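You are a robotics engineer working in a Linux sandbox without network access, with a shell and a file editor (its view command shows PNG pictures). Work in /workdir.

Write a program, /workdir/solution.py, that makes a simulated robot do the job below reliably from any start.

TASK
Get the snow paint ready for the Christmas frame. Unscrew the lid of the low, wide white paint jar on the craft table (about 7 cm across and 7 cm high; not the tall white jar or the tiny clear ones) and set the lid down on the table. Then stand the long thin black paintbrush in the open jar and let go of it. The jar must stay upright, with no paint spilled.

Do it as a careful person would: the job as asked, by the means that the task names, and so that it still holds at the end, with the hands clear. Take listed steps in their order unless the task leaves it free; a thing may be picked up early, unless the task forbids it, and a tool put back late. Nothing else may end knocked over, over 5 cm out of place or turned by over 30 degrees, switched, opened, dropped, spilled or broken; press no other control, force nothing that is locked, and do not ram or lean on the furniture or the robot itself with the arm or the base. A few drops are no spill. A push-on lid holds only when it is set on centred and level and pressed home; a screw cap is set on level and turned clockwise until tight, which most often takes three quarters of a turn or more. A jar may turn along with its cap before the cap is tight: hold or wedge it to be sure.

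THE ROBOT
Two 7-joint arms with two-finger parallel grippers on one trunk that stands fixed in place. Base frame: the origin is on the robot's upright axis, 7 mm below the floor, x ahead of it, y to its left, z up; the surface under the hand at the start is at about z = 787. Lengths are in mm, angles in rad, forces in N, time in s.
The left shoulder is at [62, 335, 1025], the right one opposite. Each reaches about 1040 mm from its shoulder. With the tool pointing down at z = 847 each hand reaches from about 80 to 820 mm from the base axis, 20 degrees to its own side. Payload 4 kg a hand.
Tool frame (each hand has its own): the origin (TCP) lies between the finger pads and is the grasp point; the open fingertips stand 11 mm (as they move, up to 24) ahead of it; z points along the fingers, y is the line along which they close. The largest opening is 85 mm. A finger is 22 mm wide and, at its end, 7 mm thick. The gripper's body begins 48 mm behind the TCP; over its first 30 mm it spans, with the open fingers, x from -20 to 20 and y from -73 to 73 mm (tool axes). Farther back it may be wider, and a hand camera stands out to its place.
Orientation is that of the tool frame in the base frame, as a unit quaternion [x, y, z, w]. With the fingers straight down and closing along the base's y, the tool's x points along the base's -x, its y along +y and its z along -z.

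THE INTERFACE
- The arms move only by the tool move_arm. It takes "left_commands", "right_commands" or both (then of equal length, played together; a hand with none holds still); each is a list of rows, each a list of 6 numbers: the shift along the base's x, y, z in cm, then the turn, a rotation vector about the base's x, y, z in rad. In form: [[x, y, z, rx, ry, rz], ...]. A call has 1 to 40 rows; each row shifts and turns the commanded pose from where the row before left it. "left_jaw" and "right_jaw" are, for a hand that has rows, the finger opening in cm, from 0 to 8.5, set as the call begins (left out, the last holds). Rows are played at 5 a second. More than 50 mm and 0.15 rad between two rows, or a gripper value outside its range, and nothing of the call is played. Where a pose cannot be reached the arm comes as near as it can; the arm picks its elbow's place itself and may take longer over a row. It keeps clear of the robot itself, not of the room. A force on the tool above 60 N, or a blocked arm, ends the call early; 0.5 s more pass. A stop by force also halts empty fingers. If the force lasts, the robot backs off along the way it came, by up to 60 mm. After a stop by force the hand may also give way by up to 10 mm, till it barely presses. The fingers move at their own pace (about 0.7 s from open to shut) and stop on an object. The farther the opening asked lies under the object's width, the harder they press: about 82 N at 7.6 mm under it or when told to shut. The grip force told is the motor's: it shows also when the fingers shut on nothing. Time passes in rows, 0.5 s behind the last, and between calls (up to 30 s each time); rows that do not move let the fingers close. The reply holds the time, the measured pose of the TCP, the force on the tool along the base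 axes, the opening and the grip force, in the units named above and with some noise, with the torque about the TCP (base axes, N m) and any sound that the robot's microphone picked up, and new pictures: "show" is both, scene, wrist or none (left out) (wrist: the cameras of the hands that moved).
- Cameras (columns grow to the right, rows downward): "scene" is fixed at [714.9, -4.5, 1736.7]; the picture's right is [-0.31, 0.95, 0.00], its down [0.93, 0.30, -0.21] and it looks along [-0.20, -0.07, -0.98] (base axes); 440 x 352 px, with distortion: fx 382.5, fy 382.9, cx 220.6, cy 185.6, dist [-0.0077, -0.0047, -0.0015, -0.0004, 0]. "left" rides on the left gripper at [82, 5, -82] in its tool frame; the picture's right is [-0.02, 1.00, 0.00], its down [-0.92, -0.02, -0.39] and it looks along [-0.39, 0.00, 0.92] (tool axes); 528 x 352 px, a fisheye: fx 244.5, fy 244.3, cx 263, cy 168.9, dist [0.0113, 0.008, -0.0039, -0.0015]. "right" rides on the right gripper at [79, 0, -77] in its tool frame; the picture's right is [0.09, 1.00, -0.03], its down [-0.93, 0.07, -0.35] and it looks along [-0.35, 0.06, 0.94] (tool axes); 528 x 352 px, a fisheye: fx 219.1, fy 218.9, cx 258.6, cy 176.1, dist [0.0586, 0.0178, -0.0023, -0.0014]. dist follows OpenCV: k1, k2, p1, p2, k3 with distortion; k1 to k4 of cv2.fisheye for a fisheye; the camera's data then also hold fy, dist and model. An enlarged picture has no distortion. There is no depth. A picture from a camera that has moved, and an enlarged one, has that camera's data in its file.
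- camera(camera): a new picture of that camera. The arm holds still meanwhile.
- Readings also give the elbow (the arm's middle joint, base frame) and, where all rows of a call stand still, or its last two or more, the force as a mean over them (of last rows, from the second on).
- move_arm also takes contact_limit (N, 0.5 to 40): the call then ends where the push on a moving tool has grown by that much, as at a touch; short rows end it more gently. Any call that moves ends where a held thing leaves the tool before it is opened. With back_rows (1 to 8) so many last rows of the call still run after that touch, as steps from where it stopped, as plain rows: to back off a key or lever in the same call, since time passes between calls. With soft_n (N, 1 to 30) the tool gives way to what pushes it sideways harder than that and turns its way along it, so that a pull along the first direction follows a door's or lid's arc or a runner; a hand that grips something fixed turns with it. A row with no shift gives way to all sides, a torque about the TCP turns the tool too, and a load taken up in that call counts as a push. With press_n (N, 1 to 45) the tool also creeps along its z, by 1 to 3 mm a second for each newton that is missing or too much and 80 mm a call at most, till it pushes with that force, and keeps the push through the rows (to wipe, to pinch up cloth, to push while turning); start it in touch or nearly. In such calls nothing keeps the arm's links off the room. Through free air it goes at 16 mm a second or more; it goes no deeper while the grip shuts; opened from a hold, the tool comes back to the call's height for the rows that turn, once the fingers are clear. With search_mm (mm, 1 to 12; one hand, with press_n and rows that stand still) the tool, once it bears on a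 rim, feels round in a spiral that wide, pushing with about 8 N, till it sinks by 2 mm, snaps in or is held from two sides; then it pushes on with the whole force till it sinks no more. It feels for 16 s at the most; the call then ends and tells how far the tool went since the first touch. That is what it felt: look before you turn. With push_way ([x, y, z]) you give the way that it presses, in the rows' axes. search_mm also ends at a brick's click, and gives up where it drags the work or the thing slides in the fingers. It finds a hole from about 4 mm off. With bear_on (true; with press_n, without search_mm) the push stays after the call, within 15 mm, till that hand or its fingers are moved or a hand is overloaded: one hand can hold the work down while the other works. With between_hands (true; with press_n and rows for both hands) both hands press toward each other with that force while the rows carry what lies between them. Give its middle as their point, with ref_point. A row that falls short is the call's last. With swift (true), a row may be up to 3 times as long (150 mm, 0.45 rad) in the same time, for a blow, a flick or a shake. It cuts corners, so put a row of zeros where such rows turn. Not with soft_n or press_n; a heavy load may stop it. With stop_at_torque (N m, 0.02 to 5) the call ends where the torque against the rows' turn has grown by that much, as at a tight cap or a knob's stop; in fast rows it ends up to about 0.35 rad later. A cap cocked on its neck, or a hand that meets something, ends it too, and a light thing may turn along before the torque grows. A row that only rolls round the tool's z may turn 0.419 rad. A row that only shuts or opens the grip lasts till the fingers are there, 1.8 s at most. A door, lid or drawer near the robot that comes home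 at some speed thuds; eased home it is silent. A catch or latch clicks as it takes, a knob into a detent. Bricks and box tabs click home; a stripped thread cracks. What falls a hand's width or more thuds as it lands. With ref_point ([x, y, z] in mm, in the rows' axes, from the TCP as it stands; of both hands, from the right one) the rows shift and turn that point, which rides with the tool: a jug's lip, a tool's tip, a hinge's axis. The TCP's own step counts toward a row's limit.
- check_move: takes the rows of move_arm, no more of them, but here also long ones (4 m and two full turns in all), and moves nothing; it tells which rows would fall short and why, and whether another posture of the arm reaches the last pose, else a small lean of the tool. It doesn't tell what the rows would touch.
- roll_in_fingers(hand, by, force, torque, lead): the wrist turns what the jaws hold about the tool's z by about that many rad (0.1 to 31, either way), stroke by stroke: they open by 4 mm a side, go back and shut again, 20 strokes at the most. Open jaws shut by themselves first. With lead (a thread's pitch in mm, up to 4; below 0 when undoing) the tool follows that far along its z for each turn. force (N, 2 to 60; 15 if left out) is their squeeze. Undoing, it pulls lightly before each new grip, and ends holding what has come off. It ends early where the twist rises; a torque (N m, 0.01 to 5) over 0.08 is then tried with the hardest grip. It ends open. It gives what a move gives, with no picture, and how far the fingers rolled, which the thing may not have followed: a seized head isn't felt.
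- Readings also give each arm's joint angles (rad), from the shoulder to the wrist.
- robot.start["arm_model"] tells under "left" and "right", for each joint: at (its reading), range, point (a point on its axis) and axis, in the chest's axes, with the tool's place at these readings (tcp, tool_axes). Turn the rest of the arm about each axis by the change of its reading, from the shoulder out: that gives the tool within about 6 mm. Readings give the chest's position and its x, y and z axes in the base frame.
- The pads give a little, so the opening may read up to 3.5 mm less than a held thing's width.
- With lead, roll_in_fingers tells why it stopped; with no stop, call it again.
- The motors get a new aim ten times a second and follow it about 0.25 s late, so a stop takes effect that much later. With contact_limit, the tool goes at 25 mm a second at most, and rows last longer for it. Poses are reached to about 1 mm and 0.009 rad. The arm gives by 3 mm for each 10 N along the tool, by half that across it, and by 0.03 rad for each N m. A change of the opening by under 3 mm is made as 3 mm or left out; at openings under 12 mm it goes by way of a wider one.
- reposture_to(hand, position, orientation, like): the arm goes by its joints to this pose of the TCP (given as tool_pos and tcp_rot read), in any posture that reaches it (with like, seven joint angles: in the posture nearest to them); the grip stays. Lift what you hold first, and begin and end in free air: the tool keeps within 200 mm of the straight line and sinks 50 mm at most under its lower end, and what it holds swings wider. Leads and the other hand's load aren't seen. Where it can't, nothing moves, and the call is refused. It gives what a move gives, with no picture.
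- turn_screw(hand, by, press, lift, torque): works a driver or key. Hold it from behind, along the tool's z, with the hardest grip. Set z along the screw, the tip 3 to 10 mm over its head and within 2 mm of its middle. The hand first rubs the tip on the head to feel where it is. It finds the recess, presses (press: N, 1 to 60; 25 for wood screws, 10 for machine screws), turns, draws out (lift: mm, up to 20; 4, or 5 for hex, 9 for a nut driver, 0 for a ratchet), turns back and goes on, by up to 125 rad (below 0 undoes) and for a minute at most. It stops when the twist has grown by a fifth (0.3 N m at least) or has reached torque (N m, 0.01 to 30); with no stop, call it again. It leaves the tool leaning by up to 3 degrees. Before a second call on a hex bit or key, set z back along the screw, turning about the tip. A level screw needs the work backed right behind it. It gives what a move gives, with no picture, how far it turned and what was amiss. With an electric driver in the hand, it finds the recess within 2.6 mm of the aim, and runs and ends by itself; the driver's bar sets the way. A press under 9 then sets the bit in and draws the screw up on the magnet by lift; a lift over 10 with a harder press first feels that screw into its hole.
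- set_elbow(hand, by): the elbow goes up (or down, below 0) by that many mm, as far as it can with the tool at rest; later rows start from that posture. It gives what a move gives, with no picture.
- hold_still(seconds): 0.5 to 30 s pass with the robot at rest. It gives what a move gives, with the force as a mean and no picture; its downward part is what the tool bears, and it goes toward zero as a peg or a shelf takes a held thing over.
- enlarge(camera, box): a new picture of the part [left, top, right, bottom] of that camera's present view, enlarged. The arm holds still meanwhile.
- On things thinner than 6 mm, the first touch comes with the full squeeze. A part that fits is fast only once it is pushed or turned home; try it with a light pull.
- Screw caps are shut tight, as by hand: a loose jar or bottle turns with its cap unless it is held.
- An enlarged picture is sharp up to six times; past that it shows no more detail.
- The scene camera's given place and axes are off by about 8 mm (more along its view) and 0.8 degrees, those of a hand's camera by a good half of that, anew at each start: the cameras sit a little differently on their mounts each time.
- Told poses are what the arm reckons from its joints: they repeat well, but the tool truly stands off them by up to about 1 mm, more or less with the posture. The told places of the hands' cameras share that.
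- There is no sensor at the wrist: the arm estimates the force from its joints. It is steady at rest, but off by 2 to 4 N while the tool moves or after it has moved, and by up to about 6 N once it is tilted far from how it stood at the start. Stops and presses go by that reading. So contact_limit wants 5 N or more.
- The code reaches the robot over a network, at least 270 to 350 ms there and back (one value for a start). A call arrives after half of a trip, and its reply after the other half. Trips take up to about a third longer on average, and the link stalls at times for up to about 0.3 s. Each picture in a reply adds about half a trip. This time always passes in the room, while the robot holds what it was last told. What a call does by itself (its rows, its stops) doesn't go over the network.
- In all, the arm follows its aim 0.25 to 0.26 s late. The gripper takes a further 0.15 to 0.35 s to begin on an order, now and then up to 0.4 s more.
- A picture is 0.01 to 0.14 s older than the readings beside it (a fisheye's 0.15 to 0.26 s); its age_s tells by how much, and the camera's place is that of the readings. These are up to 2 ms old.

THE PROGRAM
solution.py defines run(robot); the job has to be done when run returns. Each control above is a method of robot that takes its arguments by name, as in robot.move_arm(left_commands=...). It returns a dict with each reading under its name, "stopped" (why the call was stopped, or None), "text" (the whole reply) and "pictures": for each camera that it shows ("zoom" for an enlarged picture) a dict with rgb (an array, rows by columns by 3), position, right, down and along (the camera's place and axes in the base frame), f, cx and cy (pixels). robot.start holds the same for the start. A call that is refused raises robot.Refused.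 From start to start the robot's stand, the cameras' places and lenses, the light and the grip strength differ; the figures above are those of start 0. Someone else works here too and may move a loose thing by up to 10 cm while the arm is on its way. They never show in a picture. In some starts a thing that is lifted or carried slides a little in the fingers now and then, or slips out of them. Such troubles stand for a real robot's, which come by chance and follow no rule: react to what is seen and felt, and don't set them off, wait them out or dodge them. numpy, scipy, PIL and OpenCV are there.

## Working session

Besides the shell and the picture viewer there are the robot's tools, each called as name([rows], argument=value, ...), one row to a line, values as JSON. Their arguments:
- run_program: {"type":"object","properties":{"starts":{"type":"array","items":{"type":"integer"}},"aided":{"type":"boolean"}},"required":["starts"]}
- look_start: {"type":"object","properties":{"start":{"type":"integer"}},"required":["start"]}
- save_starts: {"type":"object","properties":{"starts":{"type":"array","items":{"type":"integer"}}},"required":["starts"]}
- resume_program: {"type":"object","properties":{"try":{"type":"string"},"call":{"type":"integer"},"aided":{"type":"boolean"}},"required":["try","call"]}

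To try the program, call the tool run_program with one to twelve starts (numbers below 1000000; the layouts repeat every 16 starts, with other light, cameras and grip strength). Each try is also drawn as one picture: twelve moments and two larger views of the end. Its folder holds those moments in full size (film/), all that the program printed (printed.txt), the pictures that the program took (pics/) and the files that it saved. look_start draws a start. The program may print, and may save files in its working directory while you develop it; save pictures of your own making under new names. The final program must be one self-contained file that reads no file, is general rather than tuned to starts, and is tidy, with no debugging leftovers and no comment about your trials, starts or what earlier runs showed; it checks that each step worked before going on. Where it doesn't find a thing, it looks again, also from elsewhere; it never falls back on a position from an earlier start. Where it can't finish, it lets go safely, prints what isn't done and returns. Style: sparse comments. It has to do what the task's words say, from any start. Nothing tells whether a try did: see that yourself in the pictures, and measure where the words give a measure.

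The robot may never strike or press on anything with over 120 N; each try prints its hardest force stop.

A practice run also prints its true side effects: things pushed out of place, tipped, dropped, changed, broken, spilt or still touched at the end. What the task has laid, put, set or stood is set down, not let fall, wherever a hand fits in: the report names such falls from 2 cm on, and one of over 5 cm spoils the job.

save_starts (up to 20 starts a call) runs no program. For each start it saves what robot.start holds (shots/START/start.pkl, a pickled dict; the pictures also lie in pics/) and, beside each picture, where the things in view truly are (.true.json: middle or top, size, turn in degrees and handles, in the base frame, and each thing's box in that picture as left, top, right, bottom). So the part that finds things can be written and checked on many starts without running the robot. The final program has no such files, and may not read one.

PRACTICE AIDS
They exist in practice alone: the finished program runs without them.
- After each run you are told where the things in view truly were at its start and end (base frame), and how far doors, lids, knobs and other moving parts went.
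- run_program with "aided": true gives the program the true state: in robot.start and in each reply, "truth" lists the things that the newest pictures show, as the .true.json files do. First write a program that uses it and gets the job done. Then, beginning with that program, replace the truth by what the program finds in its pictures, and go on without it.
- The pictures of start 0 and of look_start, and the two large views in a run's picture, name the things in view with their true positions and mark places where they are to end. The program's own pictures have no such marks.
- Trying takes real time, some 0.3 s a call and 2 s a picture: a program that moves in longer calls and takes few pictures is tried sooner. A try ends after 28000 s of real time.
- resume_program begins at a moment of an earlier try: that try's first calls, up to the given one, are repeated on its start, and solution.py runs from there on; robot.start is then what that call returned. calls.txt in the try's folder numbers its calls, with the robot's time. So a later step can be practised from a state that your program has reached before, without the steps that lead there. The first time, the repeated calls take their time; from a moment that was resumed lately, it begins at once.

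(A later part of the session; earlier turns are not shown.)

run_program(starts=[1,2,3,4,5,6,7,8,9,10,11,12], aided=true)

```text
start 1: the program ran to its end; ended at 132 s after 90 calls; force stops 0; side effects: none; picture: runs/013_start1/film.png
truly, at the start (base frame, mm): snow paint jar middle [565.0, -51.0, 799.0], turned -100.0 degrees; fine paintbrush middle [749.0, 135.0, 774.0], turned 25.0 degrees; snow paint jar lid middle [565.0, -51.0, 829.0], turned -100.0 degrees; soft dusting brush middle [587.0, -210.0, 776.0], turned -79.0 degrees; flat paintbrush middle [650.0, -226.0, 775.0], turned -88.0 degrees; clear wrapper middle [685.0, 154.0, 776.0], its own corners [[651.0, 157.0, 771.0], [660.0, 133.0, 771.0], [718.0, 158.0, 771.0], [713.0, 173.0, 771.0]], 72% lying open
truly, at the end (base frame, mm): snow paint jar middle [566.0, -50.0, 799.0], turned -100.0 degrees; fine paintbrush middle [537.0, -66.0, 842.0], turned 29.0 degrees; clear wrapper middle [685.0, 154.0, 776.0], its own corners [[651.0, 157.0, 771.0], [660.0, 133.0, 771.0], [718.0, 158.0, 771.0], [713.0, 173.0, 771.0]], 72% lying open; snow paint jar lid middle [497.0, -143.0, 778.0], turned -60.0 degrees; soft dusting brush middle [587.0, -210.0, 776.0], turned -79.0 degrees; flat paintbrush middle [650.0, -226.0, 775.0], turned -88.0 degrees; fox card middle [599.0, 470.0, 771.0], turned -4.0 degrees; paste spatula middle [777.0, 80.0, 778.0], turned -144.0 degrees; frosted paper sprig middle [690.0, 484.0, 771.0], turned 48.0 degrees; Christmas frame middle [800.0, 309.0, 785.0], turned -84.0 degrees; paper deer cutout middle [714.0, 466.0, 771.0], turned 26.0 degrees; sponge middle [778.0, -340.0, 787.0]; small sorting dish middle [709.0, -59.0, 784.0], turned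 -39.0 degrees; paper hat cutout middle [659.0, 560.0, 771.0], turned 104.0 degrees; paper leaf middle [738.0, 512.0, 771.0], turned -33.0 degrees; paper baubles cutout middle [711.0, 541.0, 772.0], turned -128.0 degrees
{'fine paintbrush': ([537.0, -66.0, 842.0], 49, [772.0, 911.0]), 'snow paint jar': ([566.0, -50.0, 799.0], 0, [770.0, 827.0]), 'snow paint jar lid': ([497.0, -143.0, 778.0], 0, [770.0, 786.0])}

start 2: the program ran to its end; ended at 145 s after 90 calls; force stops 0; side effects: none; picture: runs/013_start2/film.png
truly, at the start (base frame, mm): snow paint jar middle [545.0, -193.0, 803.0], turned -97.0 degrees; fine paintbrush middle [755.0, -8.0, 778.0], turned 17.0 degrees; snow paint jar lid middle [545.0, -193.0, 833.0], turned -97.0 degrees; soft dusting brush middle [543.0, -357.0, 780.0], turned -73.0 degrees; flat paintbrush middle [630.0, -348.0, 779.0], turned -88.0 degrees; clear wrapper middle [693.0, 19.0, 780.0], its own corners [[660.0, 27.0, 775.0], [665.0, 2.0, 775.0], [726.0, 19.0, 775.0], [723.0, 34.0, 775.0]], 72% lying open; small sorting dish middle [754.0, -293.0, 787.0], turned -36.0 degrees; sponge middle [729.0, -427.0, 791.0]; fox card middle [681.0, 330.0, 775.0], turned 117.0 degrees
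truly, at the end (base frame, mm): snow paint jar middle [547.0, -192.0, 803.0], turned -96.0 degrees; fine paintbrush middle [516.0, -202.0, 846.0], turned 18.0 degrees; snow paint jar lid middle [461.0, -272.0, 783.0], turned -53.0 degrees; soft dusting brush middle [543.0, -357.0, 780.0], turned -73.0 degrees; clear wrapper middle [693.0, 19.0, 780.0], its own corners [[660.0, 27.0, 775.0], [665.0, 2.0, 775.0], [726.0, 19.0, 775.0], [723.0, 34.0, 775.0]], 72% lying open; flat paintbrush middle [630.0, -348.0, 779.0], turned -88.0 degrees; paste spatula middle [774.0, -67.0, 782.0], turned -152.0 degrees; fox card middle [681.0, 330.0, 775.0], turned 117.0 degrees; sponge middle [729.0, -427.0, 791.0]; small sorting dish middle [754.0, -293.0, 787.0], turned -36.0 degrees; Christmas frame middle [828.0, 157.0, 789.0], turned -92.0 degrees; frosted paper sprig middle [742.0, 345.0, 775.0], turned 40.0 degrees; paper deer cutout middle [763.0, 325.0, 776.0], turned 18.0 degrees
{'fine paintbrush': ([516.0, -202.0, 846.0], 49, [776.0, 917.0]), 'snow paint jar': ([547.0, -192.0, 803.0], 0, [775.0, 832.0]), 'snow paint jar lid': ([461.0, -272.0, 783.0], 0, [775.0, 791.0])}

start 3: the program ran to its end; ended at 143 s after 90 calls; force stops 0; side effects: none; picture: runs/013_start3/film.png
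truly, at the start (base frame, mm): snow paint jar middle [601.0, -104.0, 813.0], turned -113.0 degrees; fine paintbrush middle [795.0, 68.0, 788.0], turned 17.0 degrees; snow paint jar lid middle [601.0, -104.0, 843.0], turned -113.0 degrees; soft dusting brush middle [592.0, -293.0, 790.0], turned -49.0 degrees; flat paintbrush middle [679.0, -264.0, 789.0], turned -81.0 degrees; small sorting dish middle [764.0, -190.0, 798.0], turned -111.0 degrees; sponge middle [775.0, -370.0, 801.0]; paste spatula middle [815.0, 9.0, 792.0], turned -152.0 degrees; clear wrapper middle [734.0, 95.0, 790.0], its own corners [[700.0, 102.0, 785.0], [706.0, 77.0, 785.0], [767.0, 95.0, 785.0], [764.0, 110.0, 785.0]], 72% lying open
truly, at the end (base frame, mm): snow paint jar middle [602.0, -103.0, 813.0], turned -113.0 degrees; fine paintbrush middle [573.0, -118.0, 856.0], turned 26.0 degrees; snow paint jar lid middle [531.0, -195.0, 793.0], turned -72.0 degrees; soft dusting brush middle [592.0, -294.0, 790.0], turned -49.0 degrees; clear wrapper middle [734.0, 95.0, 790.0], its own corners [[700.0, 102.0, 785.0], [706.0, 78.0, 785.0], [767.0, 95.0, 785.0], [764.0, 110.0, 785.0]], 73% lying open; flat paintbrush middle [679.0, -264.0, 789.0], turned -81.0 degrees; paste spatula middle [815.0, 9.0, 792.0], turned -152.0 degrees; fox card middle [699.0, 423.0, 785.0], turned -41.0 degrees; sponge middle [775.0, -370.0, 801.0]; small sorting dish middle [764.0, -190.0, 798.0], turned -111.0 degrees; Christmas frame middle [868.0, 233.0, 799.0], turned -92.0 degrees; frosted paper sprig middle [782.0, 421.0, 785.0], turned 40.0 degrees; paper deer cutout middle [803.0, 400.0, 786.0], turned 18.0 degrees
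{'fine paintbrush': ([573.0, -118.0, 856.0], 50, [786.0, 927.0]), 'snow paint jar': ([602.0, -103.0, 813.0], 0, [785.0, 842.0]), 'snow paint jar lid': ([531.0, -195.0, 793.0], 0, [785.0, 801.0])}

start 4: the program ran to its end; ended at 142 s after 90 calls; force stops 0; side effects: none; picture: runs/013_start4/film.png
truly, at the start (base frame, mm): snow paint jar middle [613.0, -130.0, 817.0], turned -94.0 degrees; fine paintbrush middle [803.0, 41.0, 792.0], turned 22.0 degrees; snow paint jar lid middle [613.0, -130.0, 847.0], turned -94.0 degrees; soft dusting brush middle [622.0, -334.0, 794.0], turned -51.0 degrees; flat paintbrush middle [667.0, -277.0, 793.0], turned -54.0 degrees; clear wrapper middle [740.0, 63.0, 794.0], its own corners [[706.0, 68.0, 789.0], [713.0, 43.0, 789.0], [773.0, 66.0, 789.0], [769.0, 80.0, 789.0]], 72% lying open
truly, at the end (base frame, mm): snow paint jar middle [613.0, -130.0, 817.0], turned -94.0 degrees; fine paintbrush middle [583.0, -146.0, 861.0], turned 28.0 degrees; snow paint jar lid middle [542.0, -219.0, 797.0], turned -53.0 degrees; clear wrapper middle [740.0, 63.0, 794.0], its own corners [[706.0, 68.0, 789.0], [713.0, 43.0, 789.0], [773.0, 66.0, 789.0], [769.0, 80.0, 789.0]], 72% lying open; soft dusting brush middle [622.0, -334.0, 794.0], turned -51.0 degrees; flat paintbrush middle [667.0, -277.0, 793.0], turned -54.0 degrees; paste spatula middle [828.0, -16.0, 796.0], turned -147.0 degrees; Christmas frame middle [862.0, 212.0, 803.0], turned -87.0 degrees; sponge middle [813.0, -395.0, 805.0]; small sorting dish middle [810.0, -199.0, 802.0], turned -98.0 degrees
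{'fine paintbrush': ([583.0, -146.0, 861.0], 46, [794.0, 929.0]), 'snow paint jar': ([613.0, -130.0, 817.0], 0, [789.0, 846.0]), 'snow paint jar lid': ([542.0, -219.0, 797.0], 0, [789.0, 805.0])}

start 5: the program ran to its end; ended at 147 s after 90 calls; force stops 0; side effects: none; picture: runs/013_start5/film.png
truly, at the start (base frame, mm): snow paint jar middle [577.0, -66.0, 806.0], turned -89.0 degrees; fine paintbrush middle [774.0, 149.0, 781.0], turned 24.0 degrees; snow paint jar lid middle [577.0, -66.0, 836.0], turned -89.0 degrees; soft dusting brush middle [616.0, -233.0, 783.0], turned -75.0 degrees; flat paintbrush middle [683.0, -212.0, 782.0], turned -88.0 degrees; clear wrapper middle [710.0, 169.0, 783.0], its own corners [[676.0, 172.0, 778.0], [684.0, 148.0, 778.0], [742.0, 172.0, 778.0], [738.0, 187.0, 778.0]], 72% lying open
truly, at the end (base frame, mm): snow paint jar middle [576.0, -67.0, 806.0], turned -86.0 degrees; fine paintbrush middle [546.0, -83.0, 850.0], turned 28.0 degrees; snow paint jar lid middle [508.0, -160.0, 786.0], turned -48.0 degrees; clear wrapper middle [710.0, 169.0, 783.0], its own corners [[676.0, 172.0, 778.0], [684.0, 148.0, 778.0], [742.0, 172.0, 778.0], [738.0, 187.0, 778.0]], 72% lying open; soft dusting brush middle [616.0, -233.0, 783.0], turned -75.0 degrees; flat paintbrush middle [683.0, -212.0, 782.0], turned -88.0 degrees; paste spatula middle [800.0, 92.0, 785.0], turned -146.0 degrees; fox card middle [680.0, 496.0, 778.0], turned 172.0 degrees; sponge middle [784.0, -331.0, 794.0]; Christmas frame middle [828.0, 321.0, 792.0], turned -85.0 degrees; frosted paper sprig middle [721.0, 498.0, 778.0], turned 46.0 degrees; paper deer cutout middle [745.0, 480.0, 779.0], turned 24.0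 degrees; small sorting dish middle [781.0, -125.0, 790.0], turned -47.0 degrees
{'fine paintbrush': ([546.0, -83.0, 850.0], 47, [783.0, 918.0]), 'snow paint jar': ([576.0, -67.0, 806.0], 0, [778.0, 835.0]), 'snow paint jar lid': ([508.0, -160.0, 786.0], 0, [778.0, 794.0])}

start 6: the program ran to its end; ended at 145 s after 90 calls; force stops 0; side effects: none; picture: runs/013_start6/film.png
truly, at the start (base frame, mm): snow paint jar middle [582.0, -87.0, 808.0], turned -102.0 degrees; fine paintbrush middle [750.0, 157.0, 783.0], turned 29.0 degrees; snow paint jar lid middle [582.0, -87.0, 838.0], turned -102.0 degrees; soft dusting brush middle [678.0, -261.0, 785.0], turned -71.0 degrees; flat paintbrush middle [694.0, -165.0, 784.0], turned -71.0 degrees; clear wrapper middle [685.0, 172.0, 785.0], its own corners [[651.0, 172.0, 780.0], [661.0, 149.0, 780.0], [717.0, 178.0, 780.0], [711.0, 192.0, 780.0]], 72% lying open; sponge middle [820.0, -274.0, 796.0]
truly, at the end (base frame, mm): snow paint jar middle [582.0, -88.0, 808.0], turned -103.0 degrees; fine paintbrush middle [549.0, -103.0, 852.0], turned 25.0 degrees; clear wrapper middle [685.0, 172.0, 785.0], its own corners [[651.0, 172.0, 780.0], [661.0, 149.0, 780.0], [717.0, 178.0, 780.0], [711.0, 192.0, 780.0]], 72% lying open; snow paint jar lid middle [509.0, -177.0, 788.0], turned -64.0 degrees; paste spatula middle [781.0, 104.0, 787.0], turned -141.0 degrees; soft dusting brush middle [678.0, -261.0, 785.0], turned -71.0 degrees; flat paintbrush middle [694.0, -165.0, 784.0], turned -71.0 degrees; Christmas frame middle [789.0, 334.0, 794.0], turned -80.0 degrees; fox card middle [612.0, 528.0, 780.0], turned -79.0 degrees; paper deer cutout middle [692.0, 485.0, 781.0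], turned 29.0 degrees; frosted paper sprig middle [667.0, 501.0, 780.0], turned 51.0 degrees; small sorting dish middle [778.0, -42.0, 793.0], turned -131.0 degrees; sponge middle [820.0, -274.0, 796.0]; paper leaf middle [721.0, 506.0, 780.0], turned -123.0 degrees; paper hat cutout middle [631.0, 575.0, 781.0], turned 107.0 degrees; paper leaf middle [714.0, 532.0, 780.0], turned -29.0 degrees
{'fine paintbrush': ([549.0, -103.0, 852.0], 45, [788.0, 915.0]), 'snow paint jar': ([582.0, -88.0, 808.0], 0, [780.0, 837.0]), 'snow paint jar lid': ([509.0, -177.0, 788.0], 0, [780.0, 796.0])}

start 7: the program ran to its end; ended at 141 s after 90 calls; force stops 0; side effects: none; picture: runs/013_start7/film.png
truly, at the start (base frame, mm): snow paint jar middle [574.0, -53.0, 815.0], turned -81.0 degrees; fine paintbrush middle [762.0, 177.0, 790.0], turned 25.0 degrees; snow paint jar lid middle [574.0, -53.0, 845.0], turned -81.0 degrees; soft dusting brush middle [644.0, -252.0, 792.0], turned -89.0 degrees; flat paintbrush middle [675.0, -146.0, 792.0], turned -74.0 degrees; clear wrapper middle [698.0, 196.0, 792.0], its own corners [[664.0, 199.0, 787.0], [672.0, 175.0, 787.0], [730.0, 200.0, 787.0], [726.0, 215.0, 788.0]], 72% lying open; paste spatula middle [790.0, 122.0, 794.0], turned -144.0 degrees; small sorting dish middle [762.0, -24.0, 800.0], turned -129.0 degrees
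truly, at the end (base frame, mm): snow paint jar middle [574.0, -52.0, 815.0], turned -81.0 degrees; fine paintbrush middle [543.0, -67.0, 859.0], turned 27.0 degrees; snow paint jar lid middle [506.0, -147.0, 795.0], turned -38.0 degrees; clear wrapper middle [698.0, 196.0, 792.0], its own corners [[664.0, 199.0, 787.0], [672.0, 175.0, 787.0], [730.0, 200.0, 787.0], [726.0, 215.0, 788.0]], 72% lying open; soft dusting brush middle [644.0, -252.0, 792.0], turned -89.0 degrees; paste spatula middle [790.0, 122.0, 794.0], turned -144.0 degrees; flat paintbrush middle [675.0, -146.0, 792.0], turned -74.0 degrees; sponge middle [785.0, -273.0, 803.0]; Christmas frame middle [812.0, 351.0, 801.0], turned -84.0 degrees; small sorting dish middle [762.0, -24.0, 800.0], turned -129.0 degrees; fox card middle [673.0, 548.0, 788.0], turned -35.0 degrees; paper deer cutout middle [725.0, 508.0, 788.0], turned 26.0 degrees; frosted paper sprig middle [702.0, 525.0, 787.0], turned 48.0 degrees
{'fine paintbrush': ([543.0, -67.0, 859.0], 48, [792.0, 927.0]), 'snow paint jar': ([574.0, -52.0, 815.0], 0, [787.0, 844.0]), 'snow paint jar lid': ([506.0, -147.0, 795.0], 0, [787.0, 803.0])}

start 8: the program ran to its end; ended at 138 s after 90 calls; force stops 0; side effects: none; picture: runs/013_start8/film.png
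truly, at the start (base frame, mm): snow paint jar middle [640.0, -113.0, 814.0], turned -80.0 degrees; fine paintbrush middle [824.0, 65.0, 788.0], turned 22.0 degrees; snow paint jar lid middle [640.0, -113.0, 843.0], turned -80.0 degrees; soft dusting brush middle [650.0, -295.0, 791.0], turned -101.0 degrees; flat paintbrush middle [742.0, -248.0, 790.0], turned -75.0 degrees
truly, at the end (base frame, mm): snow paint jar middle [641.0, -112.0, 814.0], turned -79.0 degrees; fine paintbrush middle [612.0, -126.0, 857.0], turned 26.0 degrees; snow paint jar lid middle [571.0, -205.0, 793.0], turned -37.0 degrees; clear wrapper middle [761.0, 87.0, 790.0], its own corners [[727.0, 92.0, 785.0], [734.0, 67.0, 785.0], [794.0, 90.0, 785.0], [790.0, 104.0, 786.0]], 72% lying open; soft dusting brush middle [650.0, -295.0, 791.0], turned -101.0 degrees; paste spatula middle [849.0, 8.0, 792.0], turned -147.0 degrees; flat paintbrush middle [742.0, -248.0, 790.0], turned -75.0 degrees; Christmas frame middle [884.0, 236.0, 800.0], turned -87.0 degrees; small sorting dish middle [803.0, -110.0, 798.0], turned -134.0 degrees
{'fine paintbrush': ([612.0, -126.0, 857.0], 50, [787.0, 926.0]), 'snow paint jar': ([641.0, -112.0, 814.0], 0, [785.0, 842.0]), 'snow paint jar lid': ([571.0, -205.0, 793.0], 0, [785.0, 801.0])}

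start 9: the program ran to its end; ended at 136 s after 90 calls; force stops 0; side effects: none; picture: runs/013_start9/film.png
truly, at the start (base frame, mm): snow paint jar middle [640.0, -107.0, 800.0], turned -77.0 degrees; fine paintbrush middle [793.0, 138.0, 775.0], turned 29.0 degrees; snow paint jar lid middle [640.0, -107.0, 830.0], turned -77.0 degrees; soft dusting brush middle [715.0, -279.0, 777.0], turned -77.0 degrees; flat paintbrush middle [752.0, -227.0, 776.0], turned -75.0 degrees; clear wrapper middle [727.0, 153.0, 777.0], its own corners [[693.0, 153.0, 772.0], [703.0, 130.0, 772.0], [759.0, 159.0, 772.0], [754.0, 173.0, 772.0]], 72% lying open
truly, at the end (base frame, mm): snow paint jar middle [641.0, -107.0, 800.0], turned -77.0 degrees; fine paintbrush middle [608.0, -123.0, 844.0], turned 26.0 degrees; clear wrapper middle [727.0, 153.0, 777.0], its own corners [[693.0, 153.0, 772.0], [703.0, 130.0, 772.0], [759.0, 159.0, 772.0], [754.0, 173.0, 772.0]], 72% lying open; snow paint jar lid middle [573.0, -200.0, 779.0], turned -35.0 degrees; paste spatula middle [823.0, 84.0, 779.0], turned -141.0 degrees; fox card middle [643.0, 421.0, 772.0], turned -78.0 degrees; soft dusting brush middle [715.0, -279.0, 777.0], turned -77.0 degrees; Christmas frame middle [832.0, 315.0, 786.0], turned -80.0 degrees; flat paintbrush middle [752.0, -227.0, 776.0], turned -75.0 degrees; paper deer cutout middle [735.0, 466.0, 772.0], turned 29.0 degrees; frosted paper sprig middle [711.0, 482.0, 772.0], turned 51.0 degrees; small sorting dish middle [848.0, -75.0, 785.0], turned -113.0 degrees; paper leaf middle [764.0, 487.0, 772.0], turned -123.0 degrees; paper hat cutout middle [675.0, 556.0, 772.0], turned 107.0 degrees; paper leaf middle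 [757.0, 513.0, 772.0], turned -30.0 degrees
{'fine paintbrush': ([608.0, -123.0, 844.0], 45, [780.0, 907.0]), 'snow paint jar': ([641.0, -107.0, 800.0], 0, [771.0, 828.0]), 'snow paint jar lid': ([573.0, -200.0, 779.0], 0, [771.0, 787.0])}

start 10: the program ran to its end; ended at 141 s after 90 calls; force stops 0; side effects: none; picture: runs/013_start10/film.png
truly, at the start (base frame, mm): snow paint jar middle [660.0, -124.0, 799.0], turned -94.0 degrees; fine paintbrush middle [852.0, 82.0, 773.0], turned 18.0 degrees; snow paint jar lid middle [660.0, -124.0, 829.0], turned -94.0 degrees; soft dusting brush middle [676.0, -314.0, 776.0], turned -71.0 degrees; sponge middle [776.0, -378.0, 786.0]; flat paintbrush middle [771.0, -211.0, 775.0], turned -144.0 degrees
truly, at the end (base frame, mm): snow paint jar middle [661.0, -124.0, 799.0], turned -95.0 degrees; fine paintbrush middle [632.0, -139.0, 842.0], turned 28.0 degrees; snow paint jar lid middle [593.0, -217.0, 778.0], turned -54.0 degrees; clear wrapper middle [790.0, 108.0, 776.0], its own corners [[756.0, 115.0, 770.0], [762.0, 90.0, 770.0], [823.0, 108.0, 770.0], [820.0, 123.0, 771.0]], 73% lying open; soft dusting brush middle [676.0, -314.0, 776.0], turned -71.0 degrees; paste spatula middle [872.0, 23.0, 777.0], turned -151.0 degrees; small sorting dish middle [801.0, -104.0, 783.0], turned -109.0 degrees; sponge middle [776.0, -378.0, 786.0]; flat paintbrush middle [771.0, -211.0, 775.0], turned -144.0 degrees; Christmas frame middle [922.0, 248.0, 785.0], turned -91.0 degrees; paper deer cutout middle [855.0, 414.0, 771.0], turned 19.0 degrees; frosted paper sprig middle [834.0, 434.0, 770.0], turned 41.0 degrees; fox card middle [802.0, 475.0, 771.0], turned -24.0 degrees
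{'fine paintbrush': ([632.0, -139.0, 842.0], 49, [772.0, 912.0]), 'snow paint jar': ([661.0, -124.0, 799.0], 0, [770.0, 827.0]), 'snow paint jar lid': ([593.0, -217.0, 778.0], 0, [770.0, 786.0])}

start 11: the program ran to its end; ended at 144 s after 90 calls; force stops 0; side effects: none; picture: runs/013_start11/film.png
truly, at the start (base frame, mm): snow paint jar middle [585.0, -64.0, 809.0], turned -90.0 degrees; fine paintbrush middle [752.0, 160.0, 784.0], turned 26.0 degrees; snow paint jar lid middle [585.0, -64.0, 839.0], turned -90.0 degrees; soft dusting brush middle [611.0, -225.0, 786.0], turned -55.0 degrees; flat paintbrush middle [665.0, -216.0, 785.0], turned -58.0 degrees; clear wrapper middle [688.0, 178.0, 786.0], its own corners [[654.0, 181.0, 781.0], [662.0, 157.0, 781.0], [720.0, 183.0, 781.0], [715.0, 197.0, 781.0]], 72% lying open
truly, at the end (base frame, mm): snow paint jar middle [585.0, -65.0, 809.0], turned -91.0 degrees; fine paintbrush middle [556.0, -83.0, 854.0], turned 30.0 degrees; clear wrapper middle [688.0, 178.0, 786.0], its own corners [[654.0, 181.0, 781.0], [662.0, 157.0, 781.0], [720.0, 183.0, 781.0], [715.0, 197.0, 781.0]], 72% lying open; snow paint jar lid middle [519.0, -157.0, 789.0], turned -50.0 degrees; soft dusting brush middle [611.0, -225.0, 786.0], turned -55.0 degrees; flat paintbrush middle [665.0, -216.0, 785.0], turned -58.0 degrees; paste spatula middle [780.0, 105.0, 788.0], turned -144.0 degrees; fox card middle [633.0, 476.0, 782.0], turned -69.0 degrees; Christmas frame middle [800.0, 335.0, 795.0], turned -83.0 degrees; paper deer cutout middle [712.0, 491.0, 782.0], turned 26.0 degrees; frosted paper sprig middle [688.0, 508.0, 781.0], turned 48.0 degrees; sponge middle [796.0, -308.0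, 797.0]; small sorting dish middle [750.0, -98.0, 794.0], turned -125.0 degrees; paper leaf middle [741.0, 510.0, 782.0], turned -126.0 degrees; paper hat cutout middle [656.0, 583.0, 782.0], turned 104.0 degrees
{'fine paintbrush': ([556.0, -83.0, 854.0], 46, [787.0, 921.0]), 'snow paint jar': ([585.0, -65.0, 809.0], 0, [781.0, 838.0]), 'snow paint jar lid': ([519.0, -157.0, 789.0], 0, [781.0, 797.0])}

start 12: the program ran to its end; ended at 140 s after 90 calls; force stops 0; side effects: none; picture: runs/013_start12/film.png
truly, at the start (base frame, mm): snow paint jar middle [613.0, -146.0, 800.0], turned -111.0 degrees; fine paintbrush middle [803.0, 17.0, 775.0], turned 18.0 degrees; snow paint jar lid middle [613.0, -146.0, 830.0], turned -111.0 degrees; clear wrapper middle [741.0, 43.0, 777.0], its own corners [[707.0, 50.0, 772.0], [713.0, 25.0, 772.0], [774.0, 44.0, 772.0], [771.0, 58.0, 772.0]], 72% lying open; paste spatula middle [823.0, -42.0, 779.0], turned -151.0 degrees
truly, at the end (base frame, mm): snow paint jar middle [613.0, -146.0, 800.0], turned -110.0 degrees; fine paintbrush middle [579.0, -155.0, 844.0], turned 16.0 degrees; snow paint jar lid middle [540.0, -234.0, 780.0], turned -68.0 degrees; clear wrapper middle [741.0, 43.0, 777.0], its own corners [[707.0, 50.0, 772.0], [713.0, 25.0, 772.0], [774.0, 44.0, 772.0], [771.0, 58.0, 772.0]], 72% lying open; soft dusting brush middle [665.0, -385.0, 777.0], turned -89.0 degrees; fox card middle [717.0, 381.0, 773.0], turned -7.0 degrees; paste spatula middle [823.0, -42.0, 779.0], turned -151.0 degrees; flat paintbrush middle [716.0, -286.0, 776.0], turned -55.0 degrees; paper leaf middle [790.0, 343.0, 772.0], turned 70.0 degrees; small sorting dish middle [722.0, -167.0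, 784.0], turned -67.0 degrees; Christmas frame middle [873.0, 183.0, 786.0], turned -91.0 degrees; frosted paper sprig middle [785.0, 370.0, 772.0], turned 41.0 degrees; paper deer cutout middle [807.0, 350.0, 773.0], turned 19.0 degrees; paper hat cutout middle [763.0, 449.0, 773.0], turned 97.0 degrees; paper leaf middle [838.0, 365.0, 773.0], turned -134.0 degrees; sponge middle [782.0, -478.0, 788.0]
{'fine paintbrush': ([579.0, -155.0, 844.0], 47, [779.0, 909.0]), 'snow paint jar': ([613.0, -146.0, 800.0], 0, [772.0, 829.0]), 'snow paint jar lid': ([540.0, -234.0, 780.0], 0, [772.0, 788.0])}
```

```bash
cd /workdir; for s in 1 2 3 4 5 6 7 8 9 10 11 12; do grep -B6 expected runs/013_start$s/trace.txt | grep "TRUTH fine\|expected" | tr '\n' ' ' | tr -s ' '; echo; done; grep -h STOP runs/013_start*/trace.txt | sed 's/.*STOP//; s/row [0-9]*//' | sort | uniq -c; grep -v "camera\|enlarge" runs/013_start6/trace.txt | cut -c1-150 | sed -n 8,32p; du -sh runs
```

```text
 # expected [482.6193135 -95.89526394 923.84375816] 
 TRUTH fine paintbrush [457.0, -223.0, 930.0] 19.0 54 [855.0, 1004.0] # expected [ 457.40885432 -222.52074173 929.18538439] 
 TRUTH fine paintbrush [516.0, -145.0, 940.0] 27.0 53 [866.0, 1013.0] # expected [ 516.93017212 -145.57673991 938.86814504] 
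 TRUTH fine paintbrush [528.0, -171.0, 943.0] 26.0 53 [870.0, 1016.0] # expected [ 529.08247937 -171.23089704 943.09335794] 
 TRUTH fine paintbrush [493.0, -110.0, 934.0] 28.0 53 [861.0, 1008.0] # expected [ 493.42454158 -110.51799132 932.21591767] 
 # expected [ 498.71351998 -130.17409722 934.20434311] 
 TRUTH fine paintbrush [492.0, -96.0, 941.0] 29.0 53 [868.0, 1014.0] # expected [491.42698875 -96.78487177 940.75312431] 
 TRUTH fine paintbrush [558.0, -157.0, 940.0] 28.0 53 [866.0, 1014.0] # expected [ 557.9832135 -156.95188124 939.0718166 ] 
 # expected [ 557.97094655 -151.5571951 924.5236756 ] 
 TRUTH fine paintbrush [578.0, -167.0, 926.0] 28.0 53 [852.0, 999.0] # expected [ 578.0942769 -167.18154415 924.11173939] 
 TRUTH fine paintbrush [502.0, -109.0, 936.0] 28.0 53 [862.0, 1010.0] # expected [ 503.28858786 -109.1094297 935.58954455] 
 # expected [ 527.55587873 -185.78184742 925.50644039] 
     23  stopped in  (right hand): the force on the tool changed by as much as was asked; the commanded pose now 
      1  stopped in  (right hand): the force on the tool changed by as much as was asked; the commanded pose now l
16 move_arm t=36.9 L [578.0,-82.8,810.0] F[0.3,4.2,-0.1] Mz-0.34 o85.2 g0.0 q[0.8,1.1,0.4,2.0,0.4,-1.4,-0.4]
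18 move_arm t=38.8 L [578.2,-82.3,810.2] F[0.4,4.3,0.0] Mz-0.36 o70.4 g0.1 q[0.8,1.1,0.4,2.0,0.4,-1.4,-0.4]
19 move_arm t=40.3 L [578.2,-82.2,810.2] F[0.1,4.3,0.2] Mz-0.36 o66.8 g54.6 q[0.8,1.1,0.4,2.0,0.4,-1.4,-0.4]
20 move_arm t=42.1 R [582.0,-87.4,895.3] F[0.0,0.2,2.4] Mz0.03 o85.2 g0.1 q[0.4,0.8,-0.2,1.2,0.1,1.2,-2.2]
22 move_arm t=45.4 R [581.9,-87.3,850.0] F[1.0,-0.1,1.9] Mz0.12 o78.4 g0.0 q[0.4,0.8,-0.1,1.3,0.1,1.1,-2.2]
23 move_arm t=49.1 R [581.7,-87.4,852.3] F[0.4,0.1,5.6] Mz-0.09 o64.8 g56.0 q[0.2,0.9,-0.5,1.3,0.4,1.1,-0.9]
      TRUTH snow paint jar lid [582.0, -87.0, 839.0] -22.0 0 [831.0, 847.0]
25 move_arm t=52.0 R [581.5,-87.1,851.8] F[-0.4,-0.3,2.3] Mz0.0 o76.8 g0.0 q[0.7,0.8,0.5,1.3,-0.4,1.1,-1.8]
26 move_arm t=55.6 R [582.1,-87.3,853.1] F[-0.3,-0.4,3.6] Mz-0.05 o64.4 g55.8 q[0.5,0.8,0.2,1.3,-0.1,1.1,-0.6]
      TRUTH snow paint jar lid [582.0, -87.0, 840.0] 59.0 0 [832.0, 848.0]
28 move_arm t=58.6 R [582.7,-87.5,852.4] F[0.5,-0.1,2.4] Mz0.02 o76.4 g0.0 q[0.9,0.9,0.9,1.3,-0.8,1.2,-1.6]
29 move_arm t=62.3 R [582.3,-87.2,853.8] F[1.9,-0.8,1.9] Mz0.02 o64.0 g54.1 q[0.7,0.9,0.6,1.3,-0.5,1.1,-0.3]
      TRUTH snow paint jar lid [582.0, -87.0, 841.0] 139.0 0 [833.0, 849.0]
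31 move_arm t=66.4 R [581.8,-88.6,853.3] F[1.4,1.3,1.9] Mz0.12 o76.8 g0.1 q[0.9,0.9,0.9,1.3,-0.8,1.2,-1.6]
32 move_arm t=70.0 R [582.6,-87.9,854.9] F[1.4,1.5,4.2] Mz-0.01 o63.6 g54.5 q[0.7,0.8,0.6,1.3,-0.5,1.1,-0.3]
      TRUTH snow paint jar lid [581.0, -88.0, 842.0] -141.0 0 [834.0, 850.0]
34 move_arm t=72.2 L [577.6,-83.1,812.3] F[-2.0,3.0,2.0] Mz-0.5 o66.8 g53.9 q[0.8,1.1,0.4,2.0,0.4,-1.4,-0.4] R [582.0,-88.7,857.1] F[2.4,0.6,-2.5] Mz-
      TRUTH snow paint jar [581.0, -88.0, 810.0] -103.0 0 [781.0, 839.0]
      TRUTH snow paint jar lid [581.0, -88.0, 844.0] -141.0 0 [836.0, 852.0]
35 move_arm t=73.5 R [582.3,-88.2,854.9] F[1.6,0.0,3.2] Mz0.02 o63.6 g54.3 q[0.7,0.8,0.6,1.3,-0.5,1.1,-0.3]
      TRUTH snow paint jar [581.0, -88.0, 808.0] -103.0 0 [780.0, 837.0]
      TRUTH snow paint jar lid [581.0, -88.0, 842.0] -141.0 0 [834.0, 850.0]
36 move_arm t=76.3 R [581.7,-88.4,853.7] F[-0.2,0.3,1.0] Mz-0.03 o76.4 g0.0 q[0.9,0.9,0.9,1.3,-0.7,1.2,-1.6]
37 move_arm t=80.7 R [582.1,-87.3,855.4] F[0.9,-1.0,1.4] Mz0.04 o64.4 g55.1 q[0.7,0.9,0.6,1.3,-0.5,1.1,-0.3]
      TRUTH snow paint jar lid [582.0, -87.0, 842.0] -61.0 0 [834.0, 851.0]
784M	runs
```

```bash
cd /workdir; cat > dev/data.py <<'EOF'
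import pickle, numpy as np, cv2
def load(run):
    out=[]; f=open(f'/workdir/runs/{run}/pics.pkl','rb')
    while True:
        try: out.append(pickle.load(f))
        except EOFError: return out
def sheet(path, ims, cols, size=None):
    ims=[np.clip(i,0,255).astype(np.uint8) for i in ims]
    ims=[np.dstack([i]*3) if i.ndim==2 else i for i in ims]
    if size: ims=[cv2.resize(i,None,fx=size/max(i.shape[:2]),fy=size/max(i.shape[:2]),interpolation=cv2.INTER_AREA) for i in ims]
    H=max(i.shape[0] for i in ims);W=max(i.shape[1] for i in ims)
    M=np.zeros((H*((len(ims)+cols-1)//cols),W*cols,3),np.uint8)
    for k,i in enumerate(ims): M[k//cols*H:k//cols*H+i.shape[0],k%cols*W:k%cols*W+i.shape[1]]=i
    cv2.imwrite(path,M[...,::-1])
EOF
cd dev; python3 - <<'EOF'
from data import *
L=load('013_start9')
print([(k,e['n'],e['cam'][0]+('z' if 'model' not in e['pic'] else '')) for k,e in enumerate(L)])
ims=[]
for k,e in enumerate(L):
    if 'model' not in e['pic'] or e['n'] in (8,15,17,21,69,73,77):
        i=e['pic']['rgb'].copy(); cv2.putText(i,f"{k} {e['cam']}",(5,25),0,0.9,(255,255,0),2); ims.append(i)
sheet('../v/a.png',ims,6,310)
EOF
```

```text
[(0, 0, 's'), (1, 0, 'r'), (2, 0, 'l'), (3, 1, 's'), (4, 2, 'sz'), (5, 3, 's'), (6, 4, 'sz'), (7, 5, 'sz'), (8, 6, 'sz'), (9, 8, 'r'), (10, 10, 'l'), (11, 11, 'lz'), (12, 12, 'r'), (13, 13, 'rz'), (14, 15, 'l'), (15, 17, 'l'), (16, 21, 'r'), (17, 24, 'l'), (18, 27, 'l'), (19, 30, 'l'), (20, 33, 'l'), (21, 38, 'l'), (22, 41, 'l'), (23, 42, 'r'), (24, 45, 'r'), (25, 49, 'r'), (26, 50, 'rz'), (27, 51, 'r'), (28, 52, 'rz'), (29, 56, 'l'), (30, 57, 'lz'), (31, 58, 's'), (32, 59, 'sz'), (33, 61, 'r'), (34, 62, 'rz'), (35, 64, 'r'), (36, 68, 'r'), (37, 70, 'r'), (38, 72, 'r'), (39, 73, 'l'), (40, 74, 'lz'), (41, 76, 'r'), (42, 77, 'rz'),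 (43, 78, 'l'), (44, 79, 'lz'), (45, 81, 'r'), (46, 85, 'l'), (47, 86, 'lz'), (48, 87, 'r'), (49, 89, 's'), (50, 90, 'sz')]
```

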